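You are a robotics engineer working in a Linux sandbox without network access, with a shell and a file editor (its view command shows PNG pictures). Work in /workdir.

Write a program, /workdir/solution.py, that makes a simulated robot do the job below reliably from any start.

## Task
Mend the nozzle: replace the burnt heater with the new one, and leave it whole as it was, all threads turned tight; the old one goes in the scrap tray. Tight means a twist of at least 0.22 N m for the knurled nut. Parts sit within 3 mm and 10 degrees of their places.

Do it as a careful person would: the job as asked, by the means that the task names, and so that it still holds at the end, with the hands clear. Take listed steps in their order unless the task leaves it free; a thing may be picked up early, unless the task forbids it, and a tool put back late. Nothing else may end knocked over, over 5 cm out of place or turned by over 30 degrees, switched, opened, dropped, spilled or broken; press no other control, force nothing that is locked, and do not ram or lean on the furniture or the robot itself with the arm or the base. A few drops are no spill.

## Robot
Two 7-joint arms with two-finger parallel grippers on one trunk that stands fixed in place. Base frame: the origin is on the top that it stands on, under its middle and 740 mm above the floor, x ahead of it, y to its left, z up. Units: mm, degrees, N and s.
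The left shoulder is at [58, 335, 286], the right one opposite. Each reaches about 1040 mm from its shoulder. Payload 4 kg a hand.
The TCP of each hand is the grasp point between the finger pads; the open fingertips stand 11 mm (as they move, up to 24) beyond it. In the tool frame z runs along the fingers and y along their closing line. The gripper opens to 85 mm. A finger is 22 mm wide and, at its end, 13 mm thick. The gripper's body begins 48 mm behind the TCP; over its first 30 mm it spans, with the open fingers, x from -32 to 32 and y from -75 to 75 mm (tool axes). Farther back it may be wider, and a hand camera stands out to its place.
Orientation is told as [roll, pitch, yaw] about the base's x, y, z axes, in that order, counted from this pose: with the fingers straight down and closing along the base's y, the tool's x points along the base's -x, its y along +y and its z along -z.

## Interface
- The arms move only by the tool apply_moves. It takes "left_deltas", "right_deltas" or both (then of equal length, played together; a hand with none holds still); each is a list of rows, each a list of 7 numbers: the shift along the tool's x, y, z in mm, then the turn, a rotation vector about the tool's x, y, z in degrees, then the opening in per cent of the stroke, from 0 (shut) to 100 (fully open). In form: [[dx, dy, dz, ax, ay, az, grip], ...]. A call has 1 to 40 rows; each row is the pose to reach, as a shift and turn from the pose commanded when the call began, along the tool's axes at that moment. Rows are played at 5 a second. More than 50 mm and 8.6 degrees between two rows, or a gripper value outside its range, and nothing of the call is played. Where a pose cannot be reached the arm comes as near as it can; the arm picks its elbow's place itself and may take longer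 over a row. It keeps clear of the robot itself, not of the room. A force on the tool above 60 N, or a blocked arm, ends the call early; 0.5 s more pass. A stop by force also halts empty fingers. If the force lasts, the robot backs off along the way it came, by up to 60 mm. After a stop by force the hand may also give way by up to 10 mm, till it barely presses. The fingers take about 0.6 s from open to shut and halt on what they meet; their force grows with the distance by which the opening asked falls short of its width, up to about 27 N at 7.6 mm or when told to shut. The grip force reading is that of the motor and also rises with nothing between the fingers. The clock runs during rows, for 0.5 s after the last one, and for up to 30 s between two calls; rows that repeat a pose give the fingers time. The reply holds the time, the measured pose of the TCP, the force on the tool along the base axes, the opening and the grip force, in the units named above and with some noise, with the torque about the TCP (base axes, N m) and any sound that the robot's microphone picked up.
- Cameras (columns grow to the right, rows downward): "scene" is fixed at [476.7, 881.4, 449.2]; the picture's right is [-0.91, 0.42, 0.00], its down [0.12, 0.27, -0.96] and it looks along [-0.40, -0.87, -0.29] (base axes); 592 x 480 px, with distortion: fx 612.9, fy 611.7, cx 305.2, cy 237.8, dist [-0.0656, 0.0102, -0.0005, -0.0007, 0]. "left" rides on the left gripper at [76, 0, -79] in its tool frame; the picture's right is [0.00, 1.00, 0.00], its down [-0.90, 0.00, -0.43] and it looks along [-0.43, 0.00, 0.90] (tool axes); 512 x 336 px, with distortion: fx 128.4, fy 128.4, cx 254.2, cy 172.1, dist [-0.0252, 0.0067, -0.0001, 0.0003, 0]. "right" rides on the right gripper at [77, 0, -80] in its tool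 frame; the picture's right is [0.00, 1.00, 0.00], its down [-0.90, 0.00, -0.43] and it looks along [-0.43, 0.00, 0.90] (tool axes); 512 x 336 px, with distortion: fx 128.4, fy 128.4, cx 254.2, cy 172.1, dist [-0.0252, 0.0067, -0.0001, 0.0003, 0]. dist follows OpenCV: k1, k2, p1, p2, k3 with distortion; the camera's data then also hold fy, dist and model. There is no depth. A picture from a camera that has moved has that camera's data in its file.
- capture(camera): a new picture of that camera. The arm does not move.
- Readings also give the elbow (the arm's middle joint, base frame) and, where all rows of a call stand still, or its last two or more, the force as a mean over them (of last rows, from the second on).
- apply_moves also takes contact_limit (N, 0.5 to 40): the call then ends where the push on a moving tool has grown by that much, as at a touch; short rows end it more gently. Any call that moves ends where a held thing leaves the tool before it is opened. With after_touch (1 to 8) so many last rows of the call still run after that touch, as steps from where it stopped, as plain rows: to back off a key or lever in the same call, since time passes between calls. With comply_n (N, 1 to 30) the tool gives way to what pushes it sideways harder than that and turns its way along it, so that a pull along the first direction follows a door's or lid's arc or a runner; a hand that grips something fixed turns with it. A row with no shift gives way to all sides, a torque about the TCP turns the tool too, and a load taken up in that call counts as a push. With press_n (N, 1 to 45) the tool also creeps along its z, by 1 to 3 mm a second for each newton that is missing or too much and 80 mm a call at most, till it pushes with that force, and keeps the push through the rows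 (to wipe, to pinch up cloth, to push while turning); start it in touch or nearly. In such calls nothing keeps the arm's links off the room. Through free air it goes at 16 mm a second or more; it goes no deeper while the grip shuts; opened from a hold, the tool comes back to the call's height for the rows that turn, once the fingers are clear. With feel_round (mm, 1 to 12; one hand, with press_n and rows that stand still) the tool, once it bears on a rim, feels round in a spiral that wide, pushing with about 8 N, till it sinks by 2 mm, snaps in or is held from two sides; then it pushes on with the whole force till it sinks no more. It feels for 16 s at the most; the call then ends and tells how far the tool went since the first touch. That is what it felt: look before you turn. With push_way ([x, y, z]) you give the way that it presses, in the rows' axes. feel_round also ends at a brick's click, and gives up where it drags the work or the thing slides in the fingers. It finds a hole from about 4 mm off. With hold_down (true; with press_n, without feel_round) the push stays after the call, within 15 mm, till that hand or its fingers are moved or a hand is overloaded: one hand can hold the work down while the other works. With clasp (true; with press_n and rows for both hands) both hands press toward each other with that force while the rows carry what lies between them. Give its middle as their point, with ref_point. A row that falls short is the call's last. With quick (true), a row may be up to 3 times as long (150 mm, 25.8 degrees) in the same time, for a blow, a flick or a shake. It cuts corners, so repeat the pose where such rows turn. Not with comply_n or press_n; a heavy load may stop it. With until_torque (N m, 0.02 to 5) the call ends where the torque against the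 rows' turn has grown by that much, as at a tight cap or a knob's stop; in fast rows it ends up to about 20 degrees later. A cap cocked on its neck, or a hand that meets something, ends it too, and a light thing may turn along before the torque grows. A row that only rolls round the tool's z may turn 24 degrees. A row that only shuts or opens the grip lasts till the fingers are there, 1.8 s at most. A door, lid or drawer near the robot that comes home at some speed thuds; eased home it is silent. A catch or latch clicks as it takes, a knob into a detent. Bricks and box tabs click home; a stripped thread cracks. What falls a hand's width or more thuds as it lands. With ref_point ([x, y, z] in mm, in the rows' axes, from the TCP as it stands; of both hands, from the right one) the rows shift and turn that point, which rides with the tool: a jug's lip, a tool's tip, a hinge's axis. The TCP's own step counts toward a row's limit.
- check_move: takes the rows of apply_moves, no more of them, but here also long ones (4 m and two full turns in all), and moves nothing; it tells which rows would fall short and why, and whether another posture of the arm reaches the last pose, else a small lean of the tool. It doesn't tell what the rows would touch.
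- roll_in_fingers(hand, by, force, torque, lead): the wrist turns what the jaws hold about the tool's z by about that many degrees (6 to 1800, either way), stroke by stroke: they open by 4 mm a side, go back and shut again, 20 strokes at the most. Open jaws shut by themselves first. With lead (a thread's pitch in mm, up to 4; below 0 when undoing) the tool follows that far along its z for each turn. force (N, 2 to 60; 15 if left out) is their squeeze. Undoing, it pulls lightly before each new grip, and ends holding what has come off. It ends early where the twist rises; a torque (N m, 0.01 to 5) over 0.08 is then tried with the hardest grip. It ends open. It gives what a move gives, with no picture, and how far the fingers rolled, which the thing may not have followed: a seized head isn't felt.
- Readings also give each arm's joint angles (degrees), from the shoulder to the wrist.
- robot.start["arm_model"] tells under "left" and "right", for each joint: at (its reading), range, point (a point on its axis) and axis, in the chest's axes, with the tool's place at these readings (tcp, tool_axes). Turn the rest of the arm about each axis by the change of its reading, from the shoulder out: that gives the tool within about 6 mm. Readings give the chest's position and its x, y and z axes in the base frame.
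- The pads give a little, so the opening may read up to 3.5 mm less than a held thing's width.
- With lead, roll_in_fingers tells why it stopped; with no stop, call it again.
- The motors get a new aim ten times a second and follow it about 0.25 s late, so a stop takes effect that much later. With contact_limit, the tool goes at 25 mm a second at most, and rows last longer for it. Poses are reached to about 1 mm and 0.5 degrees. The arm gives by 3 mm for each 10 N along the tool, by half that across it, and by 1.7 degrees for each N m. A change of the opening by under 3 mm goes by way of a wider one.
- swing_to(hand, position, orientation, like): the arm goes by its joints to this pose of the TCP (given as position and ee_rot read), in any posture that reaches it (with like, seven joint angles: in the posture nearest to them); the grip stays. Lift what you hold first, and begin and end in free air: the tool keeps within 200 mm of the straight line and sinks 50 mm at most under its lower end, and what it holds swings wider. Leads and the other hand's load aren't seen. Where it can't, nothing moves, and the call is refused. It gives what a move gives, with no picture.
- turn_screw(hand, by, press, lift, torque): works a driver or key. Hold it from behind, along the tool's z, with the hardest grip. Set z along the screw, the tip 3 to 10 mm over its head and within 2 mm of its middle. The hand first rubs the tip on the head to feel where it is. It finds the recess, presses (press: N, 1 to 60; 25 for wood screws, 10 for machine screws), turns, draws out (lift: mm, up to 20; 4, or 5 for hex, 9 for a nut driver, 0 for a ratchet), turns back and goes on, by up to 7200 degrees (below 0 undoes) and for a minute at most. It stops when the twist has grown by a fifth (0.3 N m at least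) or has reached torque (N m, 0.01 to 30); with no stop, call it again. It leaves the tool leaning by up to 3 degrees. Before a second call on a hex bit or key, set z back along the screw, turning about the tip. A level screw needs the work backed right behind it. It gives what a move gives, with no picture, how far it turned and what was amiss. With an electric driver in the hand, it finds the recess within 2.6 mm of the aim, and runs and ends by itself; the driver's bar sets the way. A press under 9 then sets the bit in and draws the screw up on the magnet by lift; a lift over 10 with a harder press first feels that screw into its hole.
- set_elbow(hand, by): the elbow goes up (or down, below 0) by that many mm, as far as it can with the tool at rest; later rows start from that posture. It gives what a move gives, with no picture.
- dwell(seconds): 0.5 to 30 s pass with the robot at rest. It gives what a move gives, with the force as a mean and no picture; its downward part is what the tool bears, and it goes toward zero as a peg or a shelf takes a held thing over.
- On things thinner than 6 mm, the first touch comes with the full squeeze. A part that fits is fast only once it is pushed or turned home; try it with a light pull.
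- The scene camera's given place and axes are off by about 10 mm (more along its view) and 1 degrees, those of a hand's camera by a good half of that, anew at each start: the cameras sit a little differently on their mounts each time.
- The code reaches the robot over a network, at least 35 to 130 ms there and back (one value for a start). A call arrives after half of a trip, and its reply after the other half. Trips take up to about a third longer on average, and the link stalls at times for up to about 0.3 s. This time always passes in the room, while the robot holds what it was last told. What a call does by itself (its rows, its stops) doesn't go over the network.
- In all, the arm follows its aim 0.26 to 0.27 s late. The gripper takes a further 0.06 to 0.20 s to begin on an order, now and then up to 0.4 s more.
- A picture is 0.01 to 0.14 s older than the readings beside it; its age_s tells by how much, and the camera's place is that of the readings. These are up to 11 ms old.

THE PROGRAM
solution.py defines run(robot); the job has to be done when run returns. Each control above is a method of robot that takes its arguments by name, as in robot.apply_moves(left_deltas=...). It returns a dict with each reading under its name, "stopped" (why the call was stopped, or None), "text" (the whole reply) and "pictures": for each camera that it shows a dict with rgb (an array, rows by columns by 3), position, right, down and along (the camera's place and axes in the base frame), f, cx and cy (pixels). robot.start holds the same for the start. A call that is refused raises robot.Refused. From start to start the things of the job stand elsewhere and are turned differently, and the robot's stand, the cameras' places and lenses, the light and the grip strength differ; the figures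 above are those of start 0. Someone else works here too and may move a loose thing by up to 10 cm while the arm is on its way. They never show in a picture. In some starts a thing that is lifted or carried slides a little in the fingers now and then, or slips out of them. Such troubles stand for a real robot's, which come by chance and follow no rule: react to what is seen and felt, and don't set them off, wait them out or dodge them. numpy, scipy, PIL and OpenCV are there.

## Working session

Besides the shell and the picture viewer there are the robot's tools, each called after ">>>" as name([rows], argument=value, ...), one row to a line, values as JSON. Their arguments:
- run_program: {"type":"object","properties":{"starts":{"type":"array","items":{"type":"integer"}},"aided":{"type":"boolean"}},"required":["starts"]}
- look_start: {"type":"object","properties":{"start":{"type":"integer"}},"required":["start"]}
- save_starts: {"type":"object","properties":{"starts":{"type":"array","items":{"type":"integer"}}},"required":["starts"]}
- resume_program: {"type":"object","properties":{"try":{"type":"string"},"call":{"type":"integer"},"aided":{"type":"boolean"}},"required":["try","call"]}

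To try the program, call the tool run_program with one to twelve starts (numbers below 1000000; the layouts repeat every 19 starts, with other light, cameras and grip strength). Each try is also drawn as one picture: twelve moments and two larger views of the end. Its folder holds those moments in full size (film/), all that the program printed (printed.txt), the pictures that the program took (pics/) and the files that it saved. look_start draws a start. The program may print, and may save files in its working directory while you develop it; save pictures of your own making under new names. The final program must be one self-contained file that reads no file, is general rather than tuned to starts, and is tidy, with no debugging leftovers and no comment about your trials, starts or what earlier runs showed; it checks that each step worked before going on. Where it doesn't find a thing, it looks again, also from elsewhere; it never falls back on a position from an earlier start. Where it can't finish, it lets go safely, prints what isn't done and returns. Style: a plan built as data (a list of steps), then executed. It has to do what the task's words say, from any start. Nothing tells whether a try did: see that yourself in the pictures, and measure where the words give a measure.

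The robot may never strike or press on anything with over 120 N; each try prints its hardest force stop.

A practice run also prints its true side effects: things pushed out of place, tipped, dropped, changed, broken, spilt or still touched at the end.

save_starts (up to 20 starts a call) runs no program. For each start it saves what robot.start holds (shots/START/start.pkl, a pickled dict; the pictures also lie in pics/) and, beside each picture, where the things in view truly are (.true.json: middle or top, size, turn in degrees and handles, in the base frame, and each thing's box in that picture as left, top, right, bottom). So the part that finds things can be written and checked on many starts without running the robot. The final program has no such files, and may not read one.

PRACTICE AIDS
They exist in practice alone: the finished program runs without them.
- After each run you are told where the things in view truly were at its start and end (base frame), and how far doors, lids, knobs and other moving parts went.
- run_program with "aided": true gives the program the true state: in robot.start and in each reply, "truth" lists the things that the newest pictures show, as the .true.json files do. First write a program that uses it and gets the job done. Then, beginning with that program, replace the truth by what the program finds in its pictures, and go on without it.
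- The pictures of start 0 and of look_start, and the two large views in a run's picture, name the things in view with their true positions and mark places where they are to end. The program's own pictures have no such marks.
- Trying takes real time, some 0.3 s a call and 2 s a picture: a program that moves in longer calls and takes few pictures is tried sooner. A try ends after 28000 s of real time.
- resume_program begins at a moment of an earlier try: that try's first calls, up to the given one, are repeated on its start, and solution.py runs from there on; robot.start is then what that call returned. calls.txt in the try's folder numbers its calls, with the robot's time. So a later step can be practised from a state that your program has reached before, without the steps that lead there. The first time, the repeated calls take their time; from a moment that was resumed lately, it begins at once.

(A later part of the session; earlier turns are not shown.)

```bash
cd /workdir && cat src/d_arm.py src/e_plan.py
```

```text
# ---------------------------------------------------------------- moving one arm

SWING_HEIGHT = 400.0
NO_ROUTE, FELL_SHORT = 'there is no clear way', 'the arm fell short'


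def rows_between(start, end):
    """How many rows of a travel lie between poses given as polar numbers (see Arm.polar)."""
    out, around, up, turn, tilt = (end - start).T
    arc = np.maximum(start[..., 0], end[..., 0]) * np.radians(around)
    return np.maximum(np.sqrt(out ** 2 + up ** 2 + arc ** 2) / 30, np.hypot(around + turn, tilt) / 7.5)


class Arm:
    """One arm: its readings, its commanded pose, the part it holds and that part's pose in the tool frame."""

    def __init__(self, robot, name, readings):
        self.robot, self.name, self.readings = robot, name, readings
        x, y, _ = robot.start['arm_model'][name]['point'][0]
        self.shoulder = np.array([x, y, 0.0]) + robot.start['chest position']
        self.side = np.sign(y)
        self.aim = self.pose
        self.opening = STROKE
        self.part = self.hold = None

    def reading(self, what):
        return np.array(self.readings[f'{self.name}_{what}'], float)

    @property
    def pose(self):
        pose = at(*self.reading('position'))
        pose[:3, :3] = Rotation.from_euler('xyz', self.reading('ee_rot'), degrees=True).as_matrix()
        return pose @ FINGERS_DOWN

    @property
    def width(self):
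        return float(self.reading('grip_width'))

    @property
    def load(self):
        return [self.part.balls(self.hold)] if self.part else []

    @property
    def clear_width(self):
        """The opening for looking round."""
        return self.width if self.part else 65.0

    @property
    def wound_up(self):
        """Whether the wrist is bent backwards or the upper arm rolled over; a swing brings them round again."""
        joints = self.reading('joint angles')
        return joints[5] < 0 or abs(joints[2]) > 110

    def grips(self, part):
        if part.fallen:
            return self.width > 0.55 * min(2 * part.radius, part.height)
        return -5 < self.width - 2 * part.radius < 2.5

    def rest_pose(self):
        return tool_pose(-30, self.side * 670, 450, 180 + self.side * 90)

    def high_poses(self):
        """Poses high over the bench, from its middle round to the arm's rest."""
        return [tool_pose(330, self.side * 100, SWING_HEIGHT, 180 - self.side * 10),
                tool_pose(330, self.side * 450, SWING_HEIGHT, 180 + self.side * 10), self.rest_pose()]

    def rows(self, poses, openings):
        percent = np.clip(np.broadcast_to(openings, len(poses)) / STROKE * 100, 0, 100)
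        rows, turn = [], np.zeros(3)
        for pose, grip in zip(poses, percent):
            shift, short = np.split(step_between(self.aim, pose), 2)
            turn = min(short, short - 360 * unit(short), key=lambda way: norm(way - turn))
            rows.append(np.r_[shift, turn, grip].tolist())
        return {f'{self.name}_deltas': rows}

    def play(self, poses, openings=None, **options):
        """Run through the poses, one row each. Returns why the robot stopped early, or None."""
        openings = np.broadcast_to(self.opening if openings is None else openings, len(poses))
        for first in range(0, len(poses), 40):
            batch, grips = poses[first:first + 40], openings[first:first + 40]
            reply = self.robot.apply_moves(**self.rows(batch, grips), **options)
            self.readings.update(reply)
            stopped = reply['stopped']
            miss = step_between(batch[-1], self.pose)
            if not stopped and (norm(miss[:3]) > 5 or norm(miss[3:]) > 4):
                stopped = FELL_SHORT
            if stopped:
                self.aim = self.aim_after_stop(batch, stopped)
                return stopped
            self.aim, self.opening = batch[-1], float(grips[-1])
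        return None

    def aim_after_stop(self, poses, why):
        if "row's line" not in why:
            return self.pose
        ends = np.concatenate([[self.aim], poses])
        start, leg = place_of(ends[:-1]), np.diff(place_of(ends), axis=0)
        share = np.clip(dot(place_of(self.pose) - start, leg) / np.maximum(dot(leg, leg), 1e-9), 0, 1)
        row = np.argmin(norm(start + share[:, None] * leg - place_of(self.pose)))
        return ends[row] @ twist(step_between(ends[row], ends[row + 1]) * share[row])

    def line(self, goal, mm=30.0, degrees=8.0):
        step = step_between(self.aim, goal)
        count = int(np.ceil(max(norm(step[:3]) / mm, norm(step[3:]) / degrees, 1)))
        return [self.aim @ twist(step * k / count) for k in range(1, count + 1)]

    def go(self, goal, mm=30.0, **options):
        """Straight move. Returns why the robot stopped early, or None."""
        return self.play(self.line(goal, mm), **options)

    def touch_down(self, goal):
        """Go down to a pose, and a little beyond, till something touches. Returns how far above the pose that is."""
        start = self.aim[2, 3] - goal[2, 3]
        heights = np.r_[np.arange(start - 2, 9, -5.0), np.arange(min(start - 1, 8), -15, -2.0)]
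        if self.play(at(z=heights) @ goal, contact_limit=5) == FELL_SHORT:
            raise Trouble(f'the {self.name} arm cannot go down there')
        return self.pose[2, 3] - goal[2, 3]

    def press(self, poses, **options):
        """Run through the poses while pushing down lightly. Returns why the robot stopped early, or None."""
        self.readings.update(self.robot.apply_moves(**self.rows(poses, self.opening), press_n=5, **options))
        self.aim = self.pose
        return self.readings['stopped']

    def set_opening(self, width):
        self.play([self.aim] * 3, width)

    def let_go(self, width, retreat):
        self.part = None
        self.play([self.aim] * 3 + self.line(retreat, 15), width)

    def can_follow(self, poses, depth):
        """Whether the robot finds room for itself along the poses, and straight down from the last by a depth."""
        poses = [*poses[::-1][::len(poses) // 36 + 1][::-1], *raised(poses[-1], -depth * np.array([0.3, 0.6, 1]))]
        return 'fall short' not in self.robot.check_move(**self.rows(poses, self.opening))['text']

    def swing(self, goal):
        """Go by the joints to a pose, elbow up. Returns whether the arm got there."""
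        angles = Rotation.from_matrix((goal @ FINGERS_DOWN)[:3, :3]).as_euler('xyz', degrees=True)
        try:
            reply = self.robot.swing_to(hand=self.name, position=place_of(goal).tolist(), orientation=angles.tolist(),
                                        like=posture(self.shoulder, goal)[0].tolist())
        except self.robot.Refused:
            return False
        self.readings.update(reply)
        arrived = not reply['stopped'] and norm(place_of(self.pose) - place_of(goal)) < 8
        self.aim = goal if arrived else self.pose
        return arrived

    def room(self, poses, width, solids, load=()):
        """Margin at each tool pose: clearance beyond the least allowed, or room in the joints."""
        joints, elbow, wrist = posture(self.shoulder, poses)
        hand = np.vstack([hand_balls(width), *load])
        points = carry(poses, hand[:, :3])
        high = hand[:, 2] < -55
        bench = np.min(points[..., high, 2] - hand[high, 3], -1)
        share = np.linspace(0, 1, 7)[:, None]
        forearm = wrist[..., None, :] + share * (elbow - wrist)[..., None, :]
        upper_arm = elbow[..., None, :] + 0.7 * share * (self.shoulder - elbow)[..., None, :]
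        points = np.concatenate([points, forearm], -2)
        gaps = distance_to(solids, points) - np.r_[hand[:, 3], np.full(7, 48)]
        others = [solid for solid in solids if norm((place_of(solid.pose) - self.shoulder)[:2]) > 40]
        clearance = np.minimum(np.min(gaps, -1), np.min(distance_to(others, upper_arm), -1) - 56)
        return np.minimum(np.minimum(clearance, bench - 8), 2 * joint_room(joints))

    def polar(self, pose):
        """A tool pose as seen from the shoulder: distance, bearing, height, turn of the wrist and tilt."""
        x, y, z, yaw, tilt = tool_numbers(pose) - np.r_[self.shoulder[:2], 0, 0, 0]
        bearing = np.degrees(np.arctan2(y, x))
        return np.array([np.hypot(x, y), bearing, z, wrap(yaw - bearing - 180), tilt])

    def path(self, corners, step=1.0):
        """Tool poses along the legs between corners given as polar numbers, so many rows apart."""
        numbers = []
        for start, end in zip(corners, corners[1:]):
            count = int(np.ceil(rows_between(start, end) / step))
            numbers += [start + (end - start) * k / count for k in range(1, count + 1)]
        distance, bearing, z, turn, tilt = np.transpose(numbers or corners[-1:])
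        x, y = self.shoulder[:2, None] + distance * [np.cos(np.radians(bearing)), np.sin(np.radians(bearing))]
        return tool_pose(x, y, z, bearing + 180 + turn, tilt)

    def routes(self, goal, width, solids):
        """Clear paths to a pose: plain ones over the top first, then those that a random search finds."""
        ends, load = np.array([self.aim, goal]), self.load
        room_at_ends = self.room(ends, width, solids, load)
        start, end = self.polar(self.aim), self.polar(goal)

        def clear(*corners):
            poses = self.path(corners, 0.4)
            away = norm(place_of(poses[:, None] - ends))
            needed = np.minimum(np.min(np.minimum(room_at_ends - 1.5, 8) + 0.08 * away, -1), 18)
            return np.all(self.room(poses, width, solids, load) >= needed)

        def shortened(corners):
            skip = next(k for k in range(len(corners) - 1, 0, -1) if k == 1 or clear(corners[0], corners[k]))
            return corners[:1] + (shortened(corners[skip:]) if skip < len(corners) - 1 else corners[-1:])

        for level in min(start[2], end[2]) + np.array([0, 12, 35, 70, 110, 160, 220]):
            leave, reach = (np.r_[e[:2], max(e[2], level), e[3:]] for e in (start, end))
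            upright = [np.r_[leave[:4], 0], np.r_[reach[:4], 0]]
            for between in [[], upright][:1 + (abs(start[4]) + abs(end[4]) > 5)]:
                if clear(start, leave, *between, reach, end):
                    yield self.path([start, leave, *between, reach, end])
        chance = np.random.default_rng(0)
        low, high = np.minimum(start, end) - (100, 20, 0, 60, 10), np.maximum(start, end) + (100, 20, 200, 60, 10)
        trees = [[start]], [[end]]
        for k in range(1500):
            own, other = trees[k % 2], trees[1 - k % 2]
            target = chance.uniform(low, high)
            branch = own[np.argmin(rows_between(np.array([b[-1] for b in own]), target))]
            tip = branch[-1] + (target - branch[-1]) * min(1, chance.uniform(1, 6) / rows_between(branch[-1], target))
            if clear(branch[-1], tip):
                own.append(branch + [tip])
                twig = other[np.argmin(rows_between(np.array([b[-1] for b in other]), tip))]
                if clear(tip, twig[-1]):
                    yield self.path(shortened((own[-1] + twig[::-1])[::1 - 2 * (k % 2)]))
                    trees = [[start]], [[end]]

    def route(self, goal, solids, opening, depth):
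        """A clear path that the robot can follow, to a pose from which it can go down by a depth; or None."""
        routes = islice(self.routes(goal, self.width if self.part else max(self.width, opening), solids), 6)
        return next((poses for poses in routes if self.can_follow(poses, depth)), None)

    def travel(self, goal, solids, opening, depth=0.0):
        """Go to a pose on such a path; empty fingers take the opening. Returns why it did not get there, or None."""
        poses = self.route(goal, solids, opening, depth)
        if poses is None:
            return NO_ROUTE
        why = self.play(np.concatenate([poses[:-1], [goal, goal]]), self.opening if self.part else opening)
        sunk = posture(self.shoulder, goal)[1][2] - self.reading('elbow')[2]
        if not why and sunk > 60:
            self.readings.update(self.robot.set_elbow(hand=self.name, by=sunk))
        if np.abs(step_between(self.aim, self.pose)).max() > 2:
            self.aim = self.pose
        return why


# ---------------------------------------------------------------- the bench, and ways to move a part on it

YAWS = np.arange(0.0, 360.0, 10.0)
TILTS = np.array([0.0, 15.0, -15.0, 30.0, -30.0, 45.0, 60.0])
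RIGHTING_GRIPS = [(0, 45), (0, 60), (180, -45), (180, -30)]
SHIFTING_TILTS = (0, 15, -15, 30, -30, 45, -45, 60)
UNEXPLORED, LOOSE_THINGS = (block(at(), (-900, -900, 0), (900, 900, top)) for top in (275, 60))
WALLS = [block(at(yaw=turn), (510, -1500, 0), (900, 1500, 1500)) for turn in (0, 180)]  # as seen from the post
NO_WAY = -1000.0

Move = namedtuple('Move', 'score arm grip goal place')


def hover_height(pose, place):
    """How far a part has to rise from where it stands before it can go sideways."""
    return POST_TOP + 12 - pose[2, 3] if place == 'post' else 70.0


def merit(margin):
    return np.where(margin >= 1, np.minimum(margin, 24) + margin / 50, NO_WAY)


def feasible(moves):
    return [move for move in moves if move.score > NO_WAY / 2]


def best_of(moves, purpose):
    if not feasible(moves):
        raise Trouble(f'no arm has room to {purpose}')
    return max(moves, key=lambda move: move.score)


class Bench:
    """What is known of the things on the bench, and of the room that they leave."""

    def __init__(self, arms):
        self.arms = arms
        self.worker = self.work_yaws = None
        self.things = things_of_the_job()
        self.tray, self.leaflet = self.things['scrap tray'], self.things['leaflet']
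        self.bumps, self.barred, self.ground = [], [], []
        self.slack = 0.0  # how much of the usual clearance may be given up to get at a part

    @property
    def post(self):
        return self.things['nozzle'].pose

    @property
    def centre(self):
        """The foot of the post or, while that is unknown, a point before the robot."""
        return np.array([100.0, 0, 0]) if self.post is None else place_of(self.post)

    def seat(self, part):
        return raised(self.post, part.seat)

    def by_post(self, point, within):
        return norm((point - self.centre)[:2]) < within

    def over(self, thing, half, point):
        """Whether a point is above the rectangle, of half sizes as given, on which a thing stands."""
        return not thing.lost and np.all(np.abs(carry(np.linalg.inv(thing.pose), [point])[0, :2]) < half[:2])

    def in_tray(self, part, pose):
        return self.over(self.tray, TRAY, part.middle(pose))

    def floor(self, point):
        """The height at which a part comes to rest at a point; close to the nozzle's plate, it leans on that."""
        if self.over(self.things['nozzle'], np.add(PLATE, 13), point):
            return PLATE[2]
        return TRAY_FLOOR * self.over(self.tray, TRAY, point)

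    def solids(self, without=None, over_post=False):
        """All that stands on the bench, but for one thing and, if asked, all that is on the post."""
        solids = MAST + self.bumps + [solid for arm in self.arms for solid in pedestal(arm.shoulder)]
        for thing in self.things.values():
            if not (thing is without or thing.lost or thing.place == 'hand' or (over_post and thing.place == 'post')):
                solids += placed(thing.shape, thing.pose)
        return solids

    def obstacles(self, arm, without=None, over_post=False):
        """The solids, the walls and the other arm, which is taken to be at rest."""
        other, = (a for a in self.arms if a is not arm)
        rest = other.rest_pose()
        resting = arm_solids(other.shoulder, posture(other.shoulder, rest)[1], rest) + hand_solids(rest, STROKE)
        walls = [] if self.post is None else placed(WALLS, self.post)
        return self.solids(without, over_post) + resting + walls + [UNEXPLORED] * self.leaflet.lost

    def unless_barred(self, arm, tools, margins):
        """The margins, lessened near poses that the arm has failed to reach, and negative for poses like those."""
        for tool in (tool for who, tool in self.barred if who is arm):
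            near = norm(place_of(tools - tool)[..., :2]) < 30
            margins = np.where(near, np.minimum(margins, 0.5 + margins / 2), margins)
            margins = np.where(near & (norm(norm((tools - tool)[..., :3, :3])) < 0.55), -1, margins)
        return margins

    def lookout(self, target, distance, used, arms):
        """A move to a pose from which a hand's camera sees a point, away from the camera places used so far."""
        tilts, further = TILTS[:5, None], np.array([0, 60, 160])[:, None, None]
        tools = tool_pose(*target, YAWS, tilts) @ at(z=-distance - further)
        eyes = place_of(tools @ CAMERA)
        novelty = np.min([norm(eyes - eye) / (distance + 110) for eye in used] + [np.full(eyes.shape[:3], 0.8)], 0)
        seen = in_sight(eyes, target + 0.3 * (eyes - target), self.solids())
        cost = 0.4 * np.abs(tilts) + 0.5 * further - 60 * (novelty + seen)
        moves = []
        for arm in arms:
            margins = arm.room(tools, arm.clear_width, self.obstacles(arm) + [LOOSE_THINGS], arm.load)
            scores = merit(self.unless_barred(arm, tools, margins) - 6) - cost - 30 * (arm is not self.worker)
            moves.append(Move(scores.max(), arm, None, tools.reshape(-1, 4, 4)[np.argmax(scores)], None))
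        return best_of(moves, 'look from another side')

    def margins(self, arm, part, poses, grip, place):
        """The arm's margin when it has a grip on a part at the poses, all at one spot, and on the way up from there."""
        spot = np.reshape(poses, (-1, 4, 4))[0]
        heights = np.linspace(0, hover_height(spot, place), 3 + (place == 'post'))
        way_up = np.array([raised(poses @ grip, height) for height in heights])
        margins = arm.room(way_up, part.opening(grip), self.obstacles(arm, part, place == 'post')).min(0)
        slack = self.slack * (place != 'post' and norm(place_of(spot - part.pose)) < 1)
        return self.unless_barred(arm, poses @ grip, margins + slack)

    def grip_scores(self, part, pose, place, arms, tilts):
        """How good each arm, tilt and yaw is for holding a part that stands at a pose."""
        scores, poses = np.full((2, len(TILTS), len(YAWS)), NO_WAY), at(*place_of(pose), YAWS)
        for arm, (index, tilt) in product(arms, enumerate(TILTS[:tilts])):
            cost = 0.3 * abs(tilt) + 8 * (arm is not self.worker)
            scores[self.arms.index(arm), index] = merit(self.margins(arm, part, poses, part.grip(tilt), place)) - cost
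        return scores

    def outline(self):
        """Hull of the feet of all that is known to stand, or to have stood, on the bench."""
        circle = carry(spin('z', YAWS), [(1.0, 0, 0)])[:, 0]
        corners = np.array([(x, y, 0) for x in (-1, 1) for y in (-1, 1)])
        feet = [arm.shoulder + 47 * circle for arm in self.arms] + [point + 10 * circle for point in self.ground]
        feet += [48 * circle, carry(self.post, corners * PLATE), carry(self.tray.pose, corners * TRAY),
                 carry(self.leaflet.pose, corners * (210, 0, 0))]
        return cv2.convexHull(np.vstack(feet)[:, :2].astype(np.float32))

    def spots(self, part, place):
        """Spots in the tray or on the bench where a part can stand, each with its cost, the best first."""
        if place == 'tray':
            return [(self.tray.pose @ at(x, y, TRAY_FLOOR), np.hypot(x, y) / 5) for x in (0, -20, 20) for y in (0, -6, 6)]
        steps = np.arange(-360, 361, 12.0)
        spots = carry(self.post, [(x, y, 0) for x in steps for y in steps])
        outline = self.outline()
        inside = np.array([cv2.pointPolygonTest(outline, (x, y), True) for x, y, _ in spots]) - part.radius
        solids = self.solids(part) + [block(self.tray.pose, np.negative(TRAY), TRAY)]
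        gap = np.min([distance_to(solids, spots + (0, 0, z)) for z in (3, 50, 100)], 0) - part.reach
        cost = 0.04 * norm(spots - self.centre) - 0.4 * np.minimum(gap, 32) - 0.2 * np.minimum(inside, 30)
        chosen = []
        for index in np.argsort(cost):
            if gap[index] > 10 and inside[index] > -20 and all(norm(spots[index] - spots[k]) > 30 for k in chosen):
                chosen.append(index)
        return [(at(*spots[index]), cost[index] - cost[chosen[0]]) for index in chosen[:45]]

    def settings_down(self, part, takings, place, stance, onward=None):
        """The moves begun as takings, ended in a stance at a place, with room there for one of the onward takings."""
        moves = []
        for spot, cost in self.spots(part, place) if takings else []:
            goals, after = spot @ at(yaw=YAWS) @ stance, np.inf
            if onward is not None:
                after = np.max([self.margins(arm, part, goals, grip, place) for _, arm, grip, *_ in onward], 0)
            for first, arm, grip, *_ in takings:
                margins = np.minimum(self.margins(arm, part, goals, grip, place), after)
                scores = merit(margins) - cost - np.abs(wrap(yaw_of(goals @ grip) - yaw_of(arm.aim))) / 90
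                score = min(scores.max(), first) + (scores.max() + first) / 10 - 5 * (arm is not self.worker)
                moves.append(Move(score, arm, grip, goals[np.argmax(scores)], place))
        return feasible(moves)

    def move_from_hand(self, arm, place):
        """The best move for a part that is held already: to the tray if that is its place, or else to the bench."""
        part, held = arm.part, [Move(30, arm, np.linalg.inv(arm.hold), None, None)]
        if part.fallen:
            return self.righting_move(part, place, held)
        moves = self.settings_down(part, held * (place == 'tray'), 'tray', at())
        return best_of(moves or self.settings_down(part, held, 'bench', at()), f'put the {part.name} down')

    def takings(self, part, moves):
        """Those of the moves for which the arm has room to take a fallen part, also beside its plug; the best first."""
        takings, plug = [], MAST + placed(part.shape[1:], part.pose)
        for _, arm, grip, *_ in moves:
            if arm.room(part.pose @ grip, part.opening(grip), plug) > 0:
                score = merit(self.margins(arm, part, part.pose, grip, 'bench')) - 6 * abs(grip[2, 1])
                takings.append(Move(score, arm, grip, None, None))
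        return sorted(feasible(takings), key=lambda move: -move.score)[:6]

    def righting_move(self, part, place, held=()):
        """The best move for a fallen part: into the tray if that is its place, towards standing, or to more room."""
        def begun(grips):
            return [Move(0, arm, part.fallen_grip(*grip), None, None) for arm, grip in product(self.arms, grips)]

        turns, lying, turned = range(0, 360, 30 if part.pose[2, 2] < -0.5 else 90), *map(part.stance_after, (0, 90))
        shifting = held or self.takings(part, begun(product(turns, SHIFTING_TILTS)))
        righting = [move for move in begun(RIGHTING_GRIPS) if self.settings_down(part, [move], 'bench', turned)]
        moves = self.settings_down(part, shifting, 'tray', lying) if place == 'tray' else []
        if not moves:
            turning = self.settings_down(part, held or self.takings(part, righting), 'bench', turned)
            turning = sorted(turning, key=lambda move: -move.score)[:6]
            moves = list(islice((move for move in turning if self.leads_on(part, move, place)), 1))
        moves = moves or righting and self.settings_down(part, shifting, 'bench', lying, righting)
        return best_of(moves or self.settings_down(part, held, 'bench', lying), f'stand the {part.name} up')

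    def leads_on(self, part, move, place):
        """Whether a further move towards its place can be found for a part after this one."""
        pose, part.pose = part.pose, move.goal
        try:
            return bool(self.next_move(part, place))
        except Trouble:
            return False
        finally:
            part.pose = pose

    def goals(self, part, place):
        """Where the part may end, each with the scores of the grips there."""
        if place == 'post':
            return [(self.seat(part), self.grip_scores(part, self.seat(part), place, [self.worker], 1))]
        arms, tilts = (self.arms, len(TILTS)) if place == 'tray' else ([self.worker], 1)
        return [(spot, self.grip_scores(part, spot, place, arms, tilts) - cost) for spot, cost in self.spots(part, place)]

    def next_move(self, part, place):
        """The best move that brings a part to its place, or else to a spot from which it can be brought there."""
        def hops(start, end):
            """Scores by turn of the part, arm, tilt and yaw at the start."""
            turns = np.arange(len(YAWS))
            return np.array([np.minimum(start, np.roll(end, -k, -1)) - abs(wrap(YAWS[k])) / 90 for k in turns])

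        def best(scores, goal, goal_place):
            turn, arm, tilt, yaw = np.unravel_index(np.argmax(scores), scores.shape)
            grip = spin('z', YAWS[yaw] - yaw_of(part.pose)) @ part.grip(TILTS[tilt])
            if not (keyed and goal_place == 'post'):
                goal = at(*place_of(goal), yaw_of(part.pose) + YAWS[turn])
            return Move(scores.max(), self.arms[arm], grip, goal, goal_place)

        if part.fallen:
            return self.righting_move(part, place)
        keyed = bool(part.key) and place == 'post'
        needed = round((yaw_of(self.post) - yaw_of(part.pose)) / 10) % len(YAWS)
        allowed = np.where(keyed & (np.arange(len(YAWS)) != needed), NO_WAY, 0.0)
        arms = [self.worker] if part.place == 'post' else self.arms
        start = self.grip_scores(part, part.pose, part.place, arms, len(TILTS))
        goals = self.goals(part, place)
        moves = [best(hops(start, end) + allowed[:, None, None, None], goal, place) for goal, end in goals]
        if max(move.score for move in moves) < 0:
            ends = np.max([end for _, end in goals], 0)
            for spot, cost in self.spots(part, 'bench'):
                middle = self.grip_scores(part, spot, 'bench', self.arms, len(TILTS))
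                onward = hops(middle, ends).max((1, 2, 3))
                onward = np.roll(onward[::-1], needed + 1) if keyed else np.full(len(YAWS), onward.max())
                first = hops(start, middle)
                both = np.minimum(first, onward[:, None, None, None]) + (first + onward[:, None, None, None]) / 10
                moves.append(best(both - cost / 2 - 14, spot, 'bench'))
        return best_of(moves, f'bring the {part.name} to the {place}')

    def choose_worker(self):
        """Take the arm with the most room at the post, and note the yaws through which it can turn there."""
        nut, runs = self.things['nut'], []
        for arm in self.arms:
            margins = np.minimum(self.margins(arm, nut, at(*self.centre[:2], NUT_HOME, YAWS), nut.grip(0), 'post'), 40)
            runs += [(arm, first, np.roll(margins, -k)[:count])
                     for k, first in enumerate(YAWS) for count in range(6, 28)]
        self.worker, first, margins = max(runs, key=lambda run: np.sum(run[2]) if min(run[2]) >= 4 else min(run[2]))
        if min(margins) < 1:
            raise Trouble('neither arm has room to work on the nozzle')
        self.work_yaws = first + YAWS[:len(margins)]
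```

```bash
cd /workdir && cat src/g_job.py
```

```text
# ---------------------------------------------------------------- the steps of the job

SNUG_TWIST, FIRM_TWIST = 0.3, 0.5
SEARCH_ROUND = np.vstack([np.zeros((3, 3)), place_of(at(yaw=np.arange(7) * 360 * 3 / 7) @ at(220))])


class Job:
    """The steps that the plan names. Each one checks its result, raises Trouble if it is bad, and can be run again."""

    def __init__(self, robot):
        readings = dict(robot.start)
        self.arms = [Arm(robot, name, readings) for name in ('left', 'right')]
        self.bench = Bench(self.arms)
        self.eyes = Eyes(robot, self.bench)
        self.nut = self.bench.things['nut']
        self.undone = 0.0

    # ---- getting about

    def travel(self, arm, goal, opening=STROKE, depth=0.0):
        """Move one arm to where it can go down by a depth, after sending the other one to its rest."""
        for other in self.arms:
            if other is not arm or (arm.wound_up and not arm.part):
                self.rest(other)
        why = arm.travel(goal, self.bench.obstacles(arm) + [LOOSE_THINGS], opening, depth)
        if why and (why in (NO_ROUTE, FELL_SHORT) or not arm.part):
            self.bench.barred.append((arm, goal))
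        if why:
            raise Trouble(f'the {arm.name} arm did not get there: {why}')

    def rest(self, arm):
        """Take an arm out of the way, by swinging its joints if no path leads there."""
        _, halfway, goal = arm.high_poses()
        solids = self.bench.obstacles(arm) + [LOOSE_THINGS]

        def rests():
            return norm(place_of(arm.aim - goal)) < 10 and not arm.wound_up

        if not rests():
            arm.travel(halfway if arm.wound_up else goal, solids, STROKE)
        if not rests():
            arm.go(raised(arm.aim, max(0, SWING_HEIGHT - arm.aim[2, 3])), 15)
        for way in [goal], [halfway, goal], arm.high_poses():
            if not rests() and arm.pose[2, 3] > SWING_HEIGHT - 50:
                for pose in way:
                    arm.swing(pose)
        if not rests():
            raise Trouble(f'the {arm.name} arm cannot get out of the way')

    def recover(self):
        """Note a part that has slipped out, and bring the hands up to where they can move freely."""
        for arm in self.arms:
            slipped = arm.part and not arm.grips(arm.part)
            if slipped:
                part, arm.part = arm.part, None
                part.pose, part.lost, part.tumbled = arm.pose @ arm.hold, True, True
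            if not arm.part and not arm.opening:
                arm.set_opening(max(arm.width, 52) + 20)
            points = arm.part.balls(arm.pose @ arm.hold)[:, :3] - 6 * UP if arm.part else carry(arm.pose, [24 * UP])
            lowest = points[np.argmin(points[:, 2])]
            clear = POST_TOP + 12 if self.bench.by_post(lowest, 40) else 70
            if lowest[2] < clear:
                arm.go(raised(arm.aim, clear - lowest[2]), 10)
            if slipped:
                self.eyes.look_afresh(arm.name)

    def withdraw(self):
        self.recover()
        for arm in self.arms:
            if arm.part:
                self.put(self.bench.move_from_hand(arm, 'bench'))
        for arm in self.arms:
            self.rest(arm)

    def start_afresh(self):
        """Empty the hands and take them away, forget where fallen parts seemed to lie, and allow tighter grips."""
        self.withdraw()
        for thing in self.bench.things.values():
            thing.lost |= thing.fallen
        self.eyes.look_afresh('scene')
        self.bench.slack += 4

    # ---- finding things

    def look_round(self):
        """Raise both hands and swing them to their rests, taking pictures of the bench on the way."""
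        for rank, arm in enumerate(sorted(self.arms, key=lambda arm: -arm.side * arm.pose[1, 3])):
            arm.go(raised(arm.aim, max(0, SWING_HEIGHT - arm.aim[2, 3])))
            for lookout in arm.high_poses()[1 - rank:]:
                arrived = arm.swing(lookout)
                self.eyes.look(arm.name)
            if not arrived:
                raise Trouble(f'the {arm.name} arm cannot get out of the way')
        self.eyes.look('scene')

    def look_at(self, target, distance, arms=None):
        """Take a picture of a point from a side from which it has not been seen yet."""
        arms = arms or [arm for arm in self.arms if arm.part] or self.arms
        for attempt in range(3, -1, -1):
            move = self.bench.lookout(target, distance, [place_of(view.frame) for view in self.eyes.views], arms)
            try:
                self.travel(move.arm, move.goal, move.arm.clear_width)
                return self.eyes.look(move.arm.name)
            except Trouble as trouble:
                if NO_ROUTE not in str(trouble) or not attempt:
                    raise

    def seek(self, name):
        """Find a thing in the pictures at hand, or else in new ones from more and more places."""
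        thing = self.bench.things[name]
        centre = around = self.bench.centre if thing.pose is None else place_of(thing.pose) * (1, 1, 0)
        glimpses = 0
        for offset in SEARCH_ROUND:
            glimpse = self.eyes.locate(thing, around, glimpses > 4)
            if not thing.lost:
                return
            glimpses += glimpse is not None
            around, distance = (centre + offset, 260) if glimpse is None else (glimpse, 100)
            self.look_at(around, distance)
        raise Trouble(f'the {name} is nowhere to be seen')

    def survey_nozzle(self):
        """Look down on the nozzle and all round it, with the arm that stands farther from it."""
        self.bench.worker = max(self.arms, key=lambda arm: norm(arm.shoulder - self.bench.centre))
        for _ in range(2):
            self.look_at(self.bench.centre, 330, [self.bench.worker])

    def measure_nozzle(self):
        """Look closely at the nozzle from several sides, which also tells how the hand's camera is mounted."""
        self.bench.choose_worker()
        for _ in range(4):
            self.look_at(self.bench.centre + 115 * UP, 85, [self.bench.worker])
        self.eyes.measure_nozzle(self.bench.worker.name)
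        for name in ('nut', 'ring', 'guard', 'burnt heater'):
            part = self.bench.things[name]
            part.pose, part.lost = self.bench.seat(part), False
        self.bench.choose_worker()

    def confirm(self, thing):
        """Make sure from the newest picture that a thing is where it is thought to be."""
        if not self.eyes.confirm(thing):
            thing.lost = True
            raise Trouble(f'the {thing.name} is not where it was')

    # ---- moving parts

    def bring(self, name, place):
        """Bring a part to the post, the bench or the tray, by way of the bench if need be."""
        bench, part = self.bench, self.bench.things[name]
        for _ in range(8):
            for thing in (bench.tray, part):
                if thing.lost:
                    self.seek(thing.name)
            if part.place == 'tray' and not bench.in_tray(part, part.pose):
                part.place = 'bench'
            if part.place == place and (part.seated or place != 'post'):
                return
            holder = next((arm for arm in self.arms if arm.part is part), None)
            if holder:
                self.put(bench.move_from_hand(holder, place))
            else:
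                move = bench.next_move(part, 'bench' if part.tumbled and place == 'post' else place)
                self.pick(part, move)
                self.put(move)
        raise Trouble(f'the {name} does not get to the {place}')

    def check_way_on(self, part, move):
        """Make sure, before the part is taken, that the robot will find a way to the end of the move."""
        arm, up = move.arm, hover_height(move.goal, move.place)
        end = raised(move.goal, up) @ move.grip
        if arm.route(end, self.bench.obstacles(arm, part) + [LOOSE_THINGS], 0, up) is None:
            self.bench.barred.append((arm, end))
            raise Trouble(f'there is no clear way on for the {part.name}')

    def pick(self, part, move):
        arm, up, planned = move.arm, hover_height(part.pose, part.place), part.pose @ move.grip
        self.travel(arm, raised(planned, up), part.opening(move.grip), up)
        self.check_way_on(part, move)
        if part.place != 'post':
            self.eyes.look_afresh(arm.name)
            self.confirm(part)
        tool = part.pose @ move.grip
        if norm(place_of(tool - planned)) > 7 or norm(step_between(planned, tool)[3:]) > 10:
            raise Trouble(f'the {part.name} has shifted')
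        way_down = at(z=np.r_[np.arange(up, 0, -5), 0]) @ tool
        blocked = arm.play(way_down[[0, 0]]) or arm.play(way_down, contact_limit=8) or norm(place_of(arm.pose - tool)) > 6
        if not blocked:
            arm.set_opening(0)
        if blocked or not arm.grips(part):
            arm.let_go(part.opening(move.grip), raised(tool, up))
            self.bench.barred += [(arm, tool)] * bool(blocked)
            part.lost = True
            self.eyes.look_afresh(arm.name)
            raise Trouble(f'the fingers missed the {part.name}')
        self.lift(arm, part)

    def lift(self, arm, part):
        """Raise a part that the fingers have shut on."""
        tool = at(*place_of(arm.pose - arm.aim)) @ arm.aim
        arm.part, arm.hold = part, np.linalg.inv(tool) @ part.pose
        arm.hold[1, 3] -= part.middle(arm.hold)[1]  # the fingers have centred it
        up, part.place, part.seated = hover_height(part.pose, part.place), 'hand', False
        why = arm.go(raised(arm.aim, up), 10)
        if why or not arm.grips(part):
            raise Trouble(f'the {part.name} did not come up: {why}')

    def put(self, move):
        arm, part, goal = move.arm, move.arm.part, move.goal
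        up = hover_height(goal, move.place)
        self.travel(arm, raised(goal, up) @ np.linalg.inv(arm.hold), depth=up)
        self.eyes.check_hold(arm)
        if move.place == 'tray':
            self.confirm(self.bench.tray)
        arm.go(raised(goal, up) @ np.linalg.inv(arm.hold))
        if move.place == 'post':
            self.thread_on(arm, goal)
        elif abs(self.lower(arm, goal)) > 12:
            self.bench.bumps.append(drum(goal, part.radius, 0, 40))
            raise Trouble(f'the {part.name} did not come to rest at the height of the {move.place}')
        arm.let_go(part.opening(move.grip), raised(arm.aim, up))
        part.lost, part.seated = part.fallen or part.tumbled, move.place == 'post'
        part.pose, part.place = goal, move.place
        if move.place != 'post':
            self.eyes.look_afresh(arm.name)
            for thing in [part] * (not part.lost) + [self.bench.tray] * (move.place == 'tray'):
                self.confirm(thing)

    def lower(self, arm, goal):
        """Lower the held part till it touches. Returns how far above the goal its foot then is."""
        above = arm.touch_down(goal @ np.linalg.inv(arm.hold))
        if not arm.grips(arm.part):
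            raise Trouble(f'the {arm.part.name} slipped out of the fingers')
        return above

    def thread_on(self, arm, seat):
        """Lower the held part over the post, feeling round for the way where it catches, and turn its key home."""
        part, widths = arm.part, [4, 4, 4, 7, 7]
        while (above := self.lower(arm, seat)) > (KEY_HEIGHT if part.key else part.leeway):
            if not widths:
                part.tumbled = True
                raise Trouble(f'the {part.name} does not go down the post')
            arm.press([arm.aim] * 3, feel_round=widths.pop(0))
            x, y, z = place_of(arm.pose @ arm.hold)
            if z < part.seat + above - 4:
                seat = at(x, y, part.seat, yaw_of(seat))
            else:
                arm.go(raised(arm.aim, 5))
        if part.key == 'plug':
            self.feel_for_fork(arm, seat)
        elif above > part.leeway:
            self.feel_for_slot(arm, seat)

    def turn_to_stop(self, arm, seat, degrees):
        """Turn the held part round the post under a light push. Returns whether its key stops it."""
        turns = at(yaw=np.linspace(0, degrees, min(int(abs(degrees)) + 2, 40)))
        return bool(arm.press(seat @ turns @ np.linalg.inv(seat) @ arm.aim, until_torque=0.25))

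    def feel_for_fork(self, arm, seat):
        """Turn the heater to and fro till the fork has taken its plug and stops it both ways, and leave it midway."""
        start, stops = yaw_of(arm.aim), []
        for reach in (12, -12, 26, -26, 26, -26):
            stopped = self.turn_to_stop(arm, seat, wrap(start + reach - yaw_of(arm.aim)))
            stops = stops[-1:] + [wrap(yaw_of(arm.aim) - start)] if stopped else []
            if len(stops) == 2 and np.ptp(stops) < 10 and (arm.pose @ arm.hold)[2, 3] < seat[2, 3] + arm.part.leeway:
                self.turn_to_stop(arm, seat, np.mean(stops) - stops[1])
                return
        arm.part.tumbled = True
        raise Trouble('the plug of the heater does not find the fork')

    def feel_for_slot(self, arm, seat):
        """Turn the guard, stroke by stroke, till its slot has dropped over the plug, and leave the plug midway in it."""
        guard, (first, last) = arm.part, self.stroke_yaws()
        height, stroke = (arm.pose @ arm.hold)[2, 3], min(last - first, 100)
        for _ in range(int(400 / stroke) + 1):
            self.regrip(arm, guard, lambda yaws: at(*place_of(seat)[:2], height, yaws) @ guard.grip(0), first)
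            arm.hold = np.linalg.inv(guard.grip(0))
            if self.turn_to_stop(arm, seat, stroke) and (arm.pose @ arm.hold)[2, 3] < height - 8:
                self.turn_to_stop(arm, seat, -SLOT_PLAY)
                return
        arm.hold, guard.pose = guard.end_over_end(arm.hold), guard.end_over_end(guard.pose)
        raise Trouble('the guard is upside down')

    def regrip(self, arm, part, tools, yaw):
        """Open the fingers, turn the wrist to a yaw and shut them on a part; tools gives the poses for yaws."""
        now = self.bench.work_yaws.mean() + wrap(yaw_of(arm.aim) - self.bench.work_yaws.mean())
        way = tools(np.linspace(now, yaw, int(abs(now - yaw) / 20) + 2))
        poses = np.concatenate([way[:1], way[:1], way, way[-1:].repeat(4, 0)])
        why = arm.play(poses, [2 * part.radius + 13] * (len(poses) - 3) + [0] * 3)
        if why or not arm.grips(part):
            raise Trouble(f'the fingers missed the {part.name}: {why}')

    # ---- the nut

    def stroke_yaws(self):
        """The tool's yaws at the two ends of a stroke on the post; undoing goes from the first to the second."""
        yaws = self.bench.work_yaws
        half = min(90, (yaws[-1] - yaws[0]) / 2 - 5)
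        return yaws.mean() - half, yaws.mean() + half

    def on_nut(self, yaws, further=0.0):
        """Tool poses that hold the nut where it is on its thread, or when it is undone further."""
        rise = PITCH * (np.clip(self.undone, 0, THREAD_TURN) + further) / 360
        return at(*self.bench.centre[:2], NUT_HOME + rise, yaws) @ self.nut.grip(0)

    def reach_nut(self, yaw):
        arm, tool = self.bench.worker, self.on_nut(yaw)
        self.travel(arm, raised(tool, 45), self.nut.opening(), 45)
        if arm.go(tool, 5, contact_limit=8):
            raise Trouble('the fingers do not get down to the nut')

    def stroke(self, start, turns, until=None):
        """Take the nut at a yaw and turn it by the rows of turns, or until a twist. Returns why it ended early."""
        arm = self.bench.worker
        self.regrip(arm, self.nut, self.on_nut, start)
        limit = {'until_torque': max(until - float(arm.reading('wrist_torque')[2]), 0.2)} if until else {}
        why = arm.play(self.on_nut(start + turns, turns), **limit)
        self.undone += turns[-1] / 2 + wrap(yaw_of(arm.pose) - start - turns[-1] / 2)
        return why

    def unscrew(self):
        """Undo the nut stroke by stroke till it yields to a light pull, and set it aside."""
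        arm, nut = self.bench.worker, self.nut
        first, last = self.stroke_yaws()
        if nut.lost:
            self.seek('nut')
        if nut.place == 'post':
            self.reach_nut(first)
        while nut.place == 'post':
            why = self.stroke(first, np.linspace(0, last - first, int((last - first) / 18) + 2)[1:])
            if why or self.undone > THREAD_TURN + 1500:
                raise Trouble('the nut does not come off')
            if self.undone > THREAD_TURN - 100 and not arm.go(raised(arm.aim, 8), 2, contact_limit=5):
                nut.pose = at(*self.bench.centre[:2], arm.pose[2, 3] - nut.grip(0)[2, 3])
                self.lift(arm, nut)
        self.undone = THREAD_TURN
        self.bring('nut', 'bench')

    def pull_tight(self, yaw):
        """Pull the snug nut twice, till the twist is firm or the fingers slip. Returns whether it then stands fast."""
        turns = -np.arange(1.2, 40, 1.2)
        for _ in range(2):
            self.stroke(yaw, turns, FIRM_TWIST)
        return bool(self.stroke(yaw, turns, SNUG_TWIST))

    def screw_on(self):
        """Run the nut down stroke by stroke, slowly towards the end, till it is snug, and pull it tight."""
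        arm, nut = self.bench.worker, self.nut
        first, last = self.stroke_yaws()
        if self.undone >= THREAD_TURN:
            self.bring('nut', 'post')
        self.reach_nut(last)
        while self.undone > -720:
            fast = np.arange(15, min(last - first, self.undone - 100) + 1, 15.0)
            turns = -np.r_[fast, np.arange(15 * len(fast), last - first, 2.5)[1:]]
            if self.stroke(last, turns, SNUG_TWIST) and self.pull_tight(last):
                arm.let_go(nut.opening(), raised(arm.aim, 45))
                if self.undone < 400:
                    return
                self.unscrew()
                raise Trouble('the nut jammed on its thread')
        self.undone = THREAD_TURN
        raise Trouble('the nut does not get tight')


PLAN = [
    ('look round the bench', Job.look_round),
    ('find the nozzle', Job.seek, 'nozzle'),
    ('look at it from above', Job.survey_nozzle),
    ('find the leaflet', Job.seek, 'leaflet'),
    ('measure the nozzle', Job.measure_nozzle),
    ('find the scrap tray', Job.seek, 'scrap tray'),
    ('find the new heater', Job.seek, 'new heater'),
    ('unscrew the nut and set it aside', Job.unscrew),
    ('set the clamp ring aside', Job.bring, 'ring', 'bench'),
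    ('set the heat guard aside', Job.bring, 'guard', 'bench'),
    ('put the burnt heater in the scrap tray', Job.bring, 'burnt heater', 'tray'),
    ('fit the new heater', Job.bring, 'new heater', 'post'),
    ('refit the heat guard', Job.bring, 'guard', 'post'),
    ('refit the clamp ring', Job.bring, 'ring', 'post'),
    ('screw the nut on tight', Job.screw_on),
    ('take the hands away', Job.withdraw),
]


def attempt(job, step, arguments, tries):
    """Run a step, recovering and running it again after trouble. Returns whether it worked."""
    job.bench.barred, job.bench.slack = [], 0.0
    for count in range(tries):
        try:
            if count:
                (job.recover if count % 4 else job.start_afresh)()
            step(job, *arguments)
            return True
        except Exception as trouble:
            print(f'Trouble: {trouble}.')
    return False


def run(robot):
    job = Job(robot)
    for index, (title, step, *arguments) in enumerate(PLAN):
        print(f'Step {index + 1}: {title}.')
        if not attempt(job, step, arguments, 16):
            attempt(job, Job.withdraw, (), 2)
            print('Not done: ' + '; '.join(title for title, *_ in PLAN[index:]) + '.')
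            return
    print('The nozzle is mended.')
```

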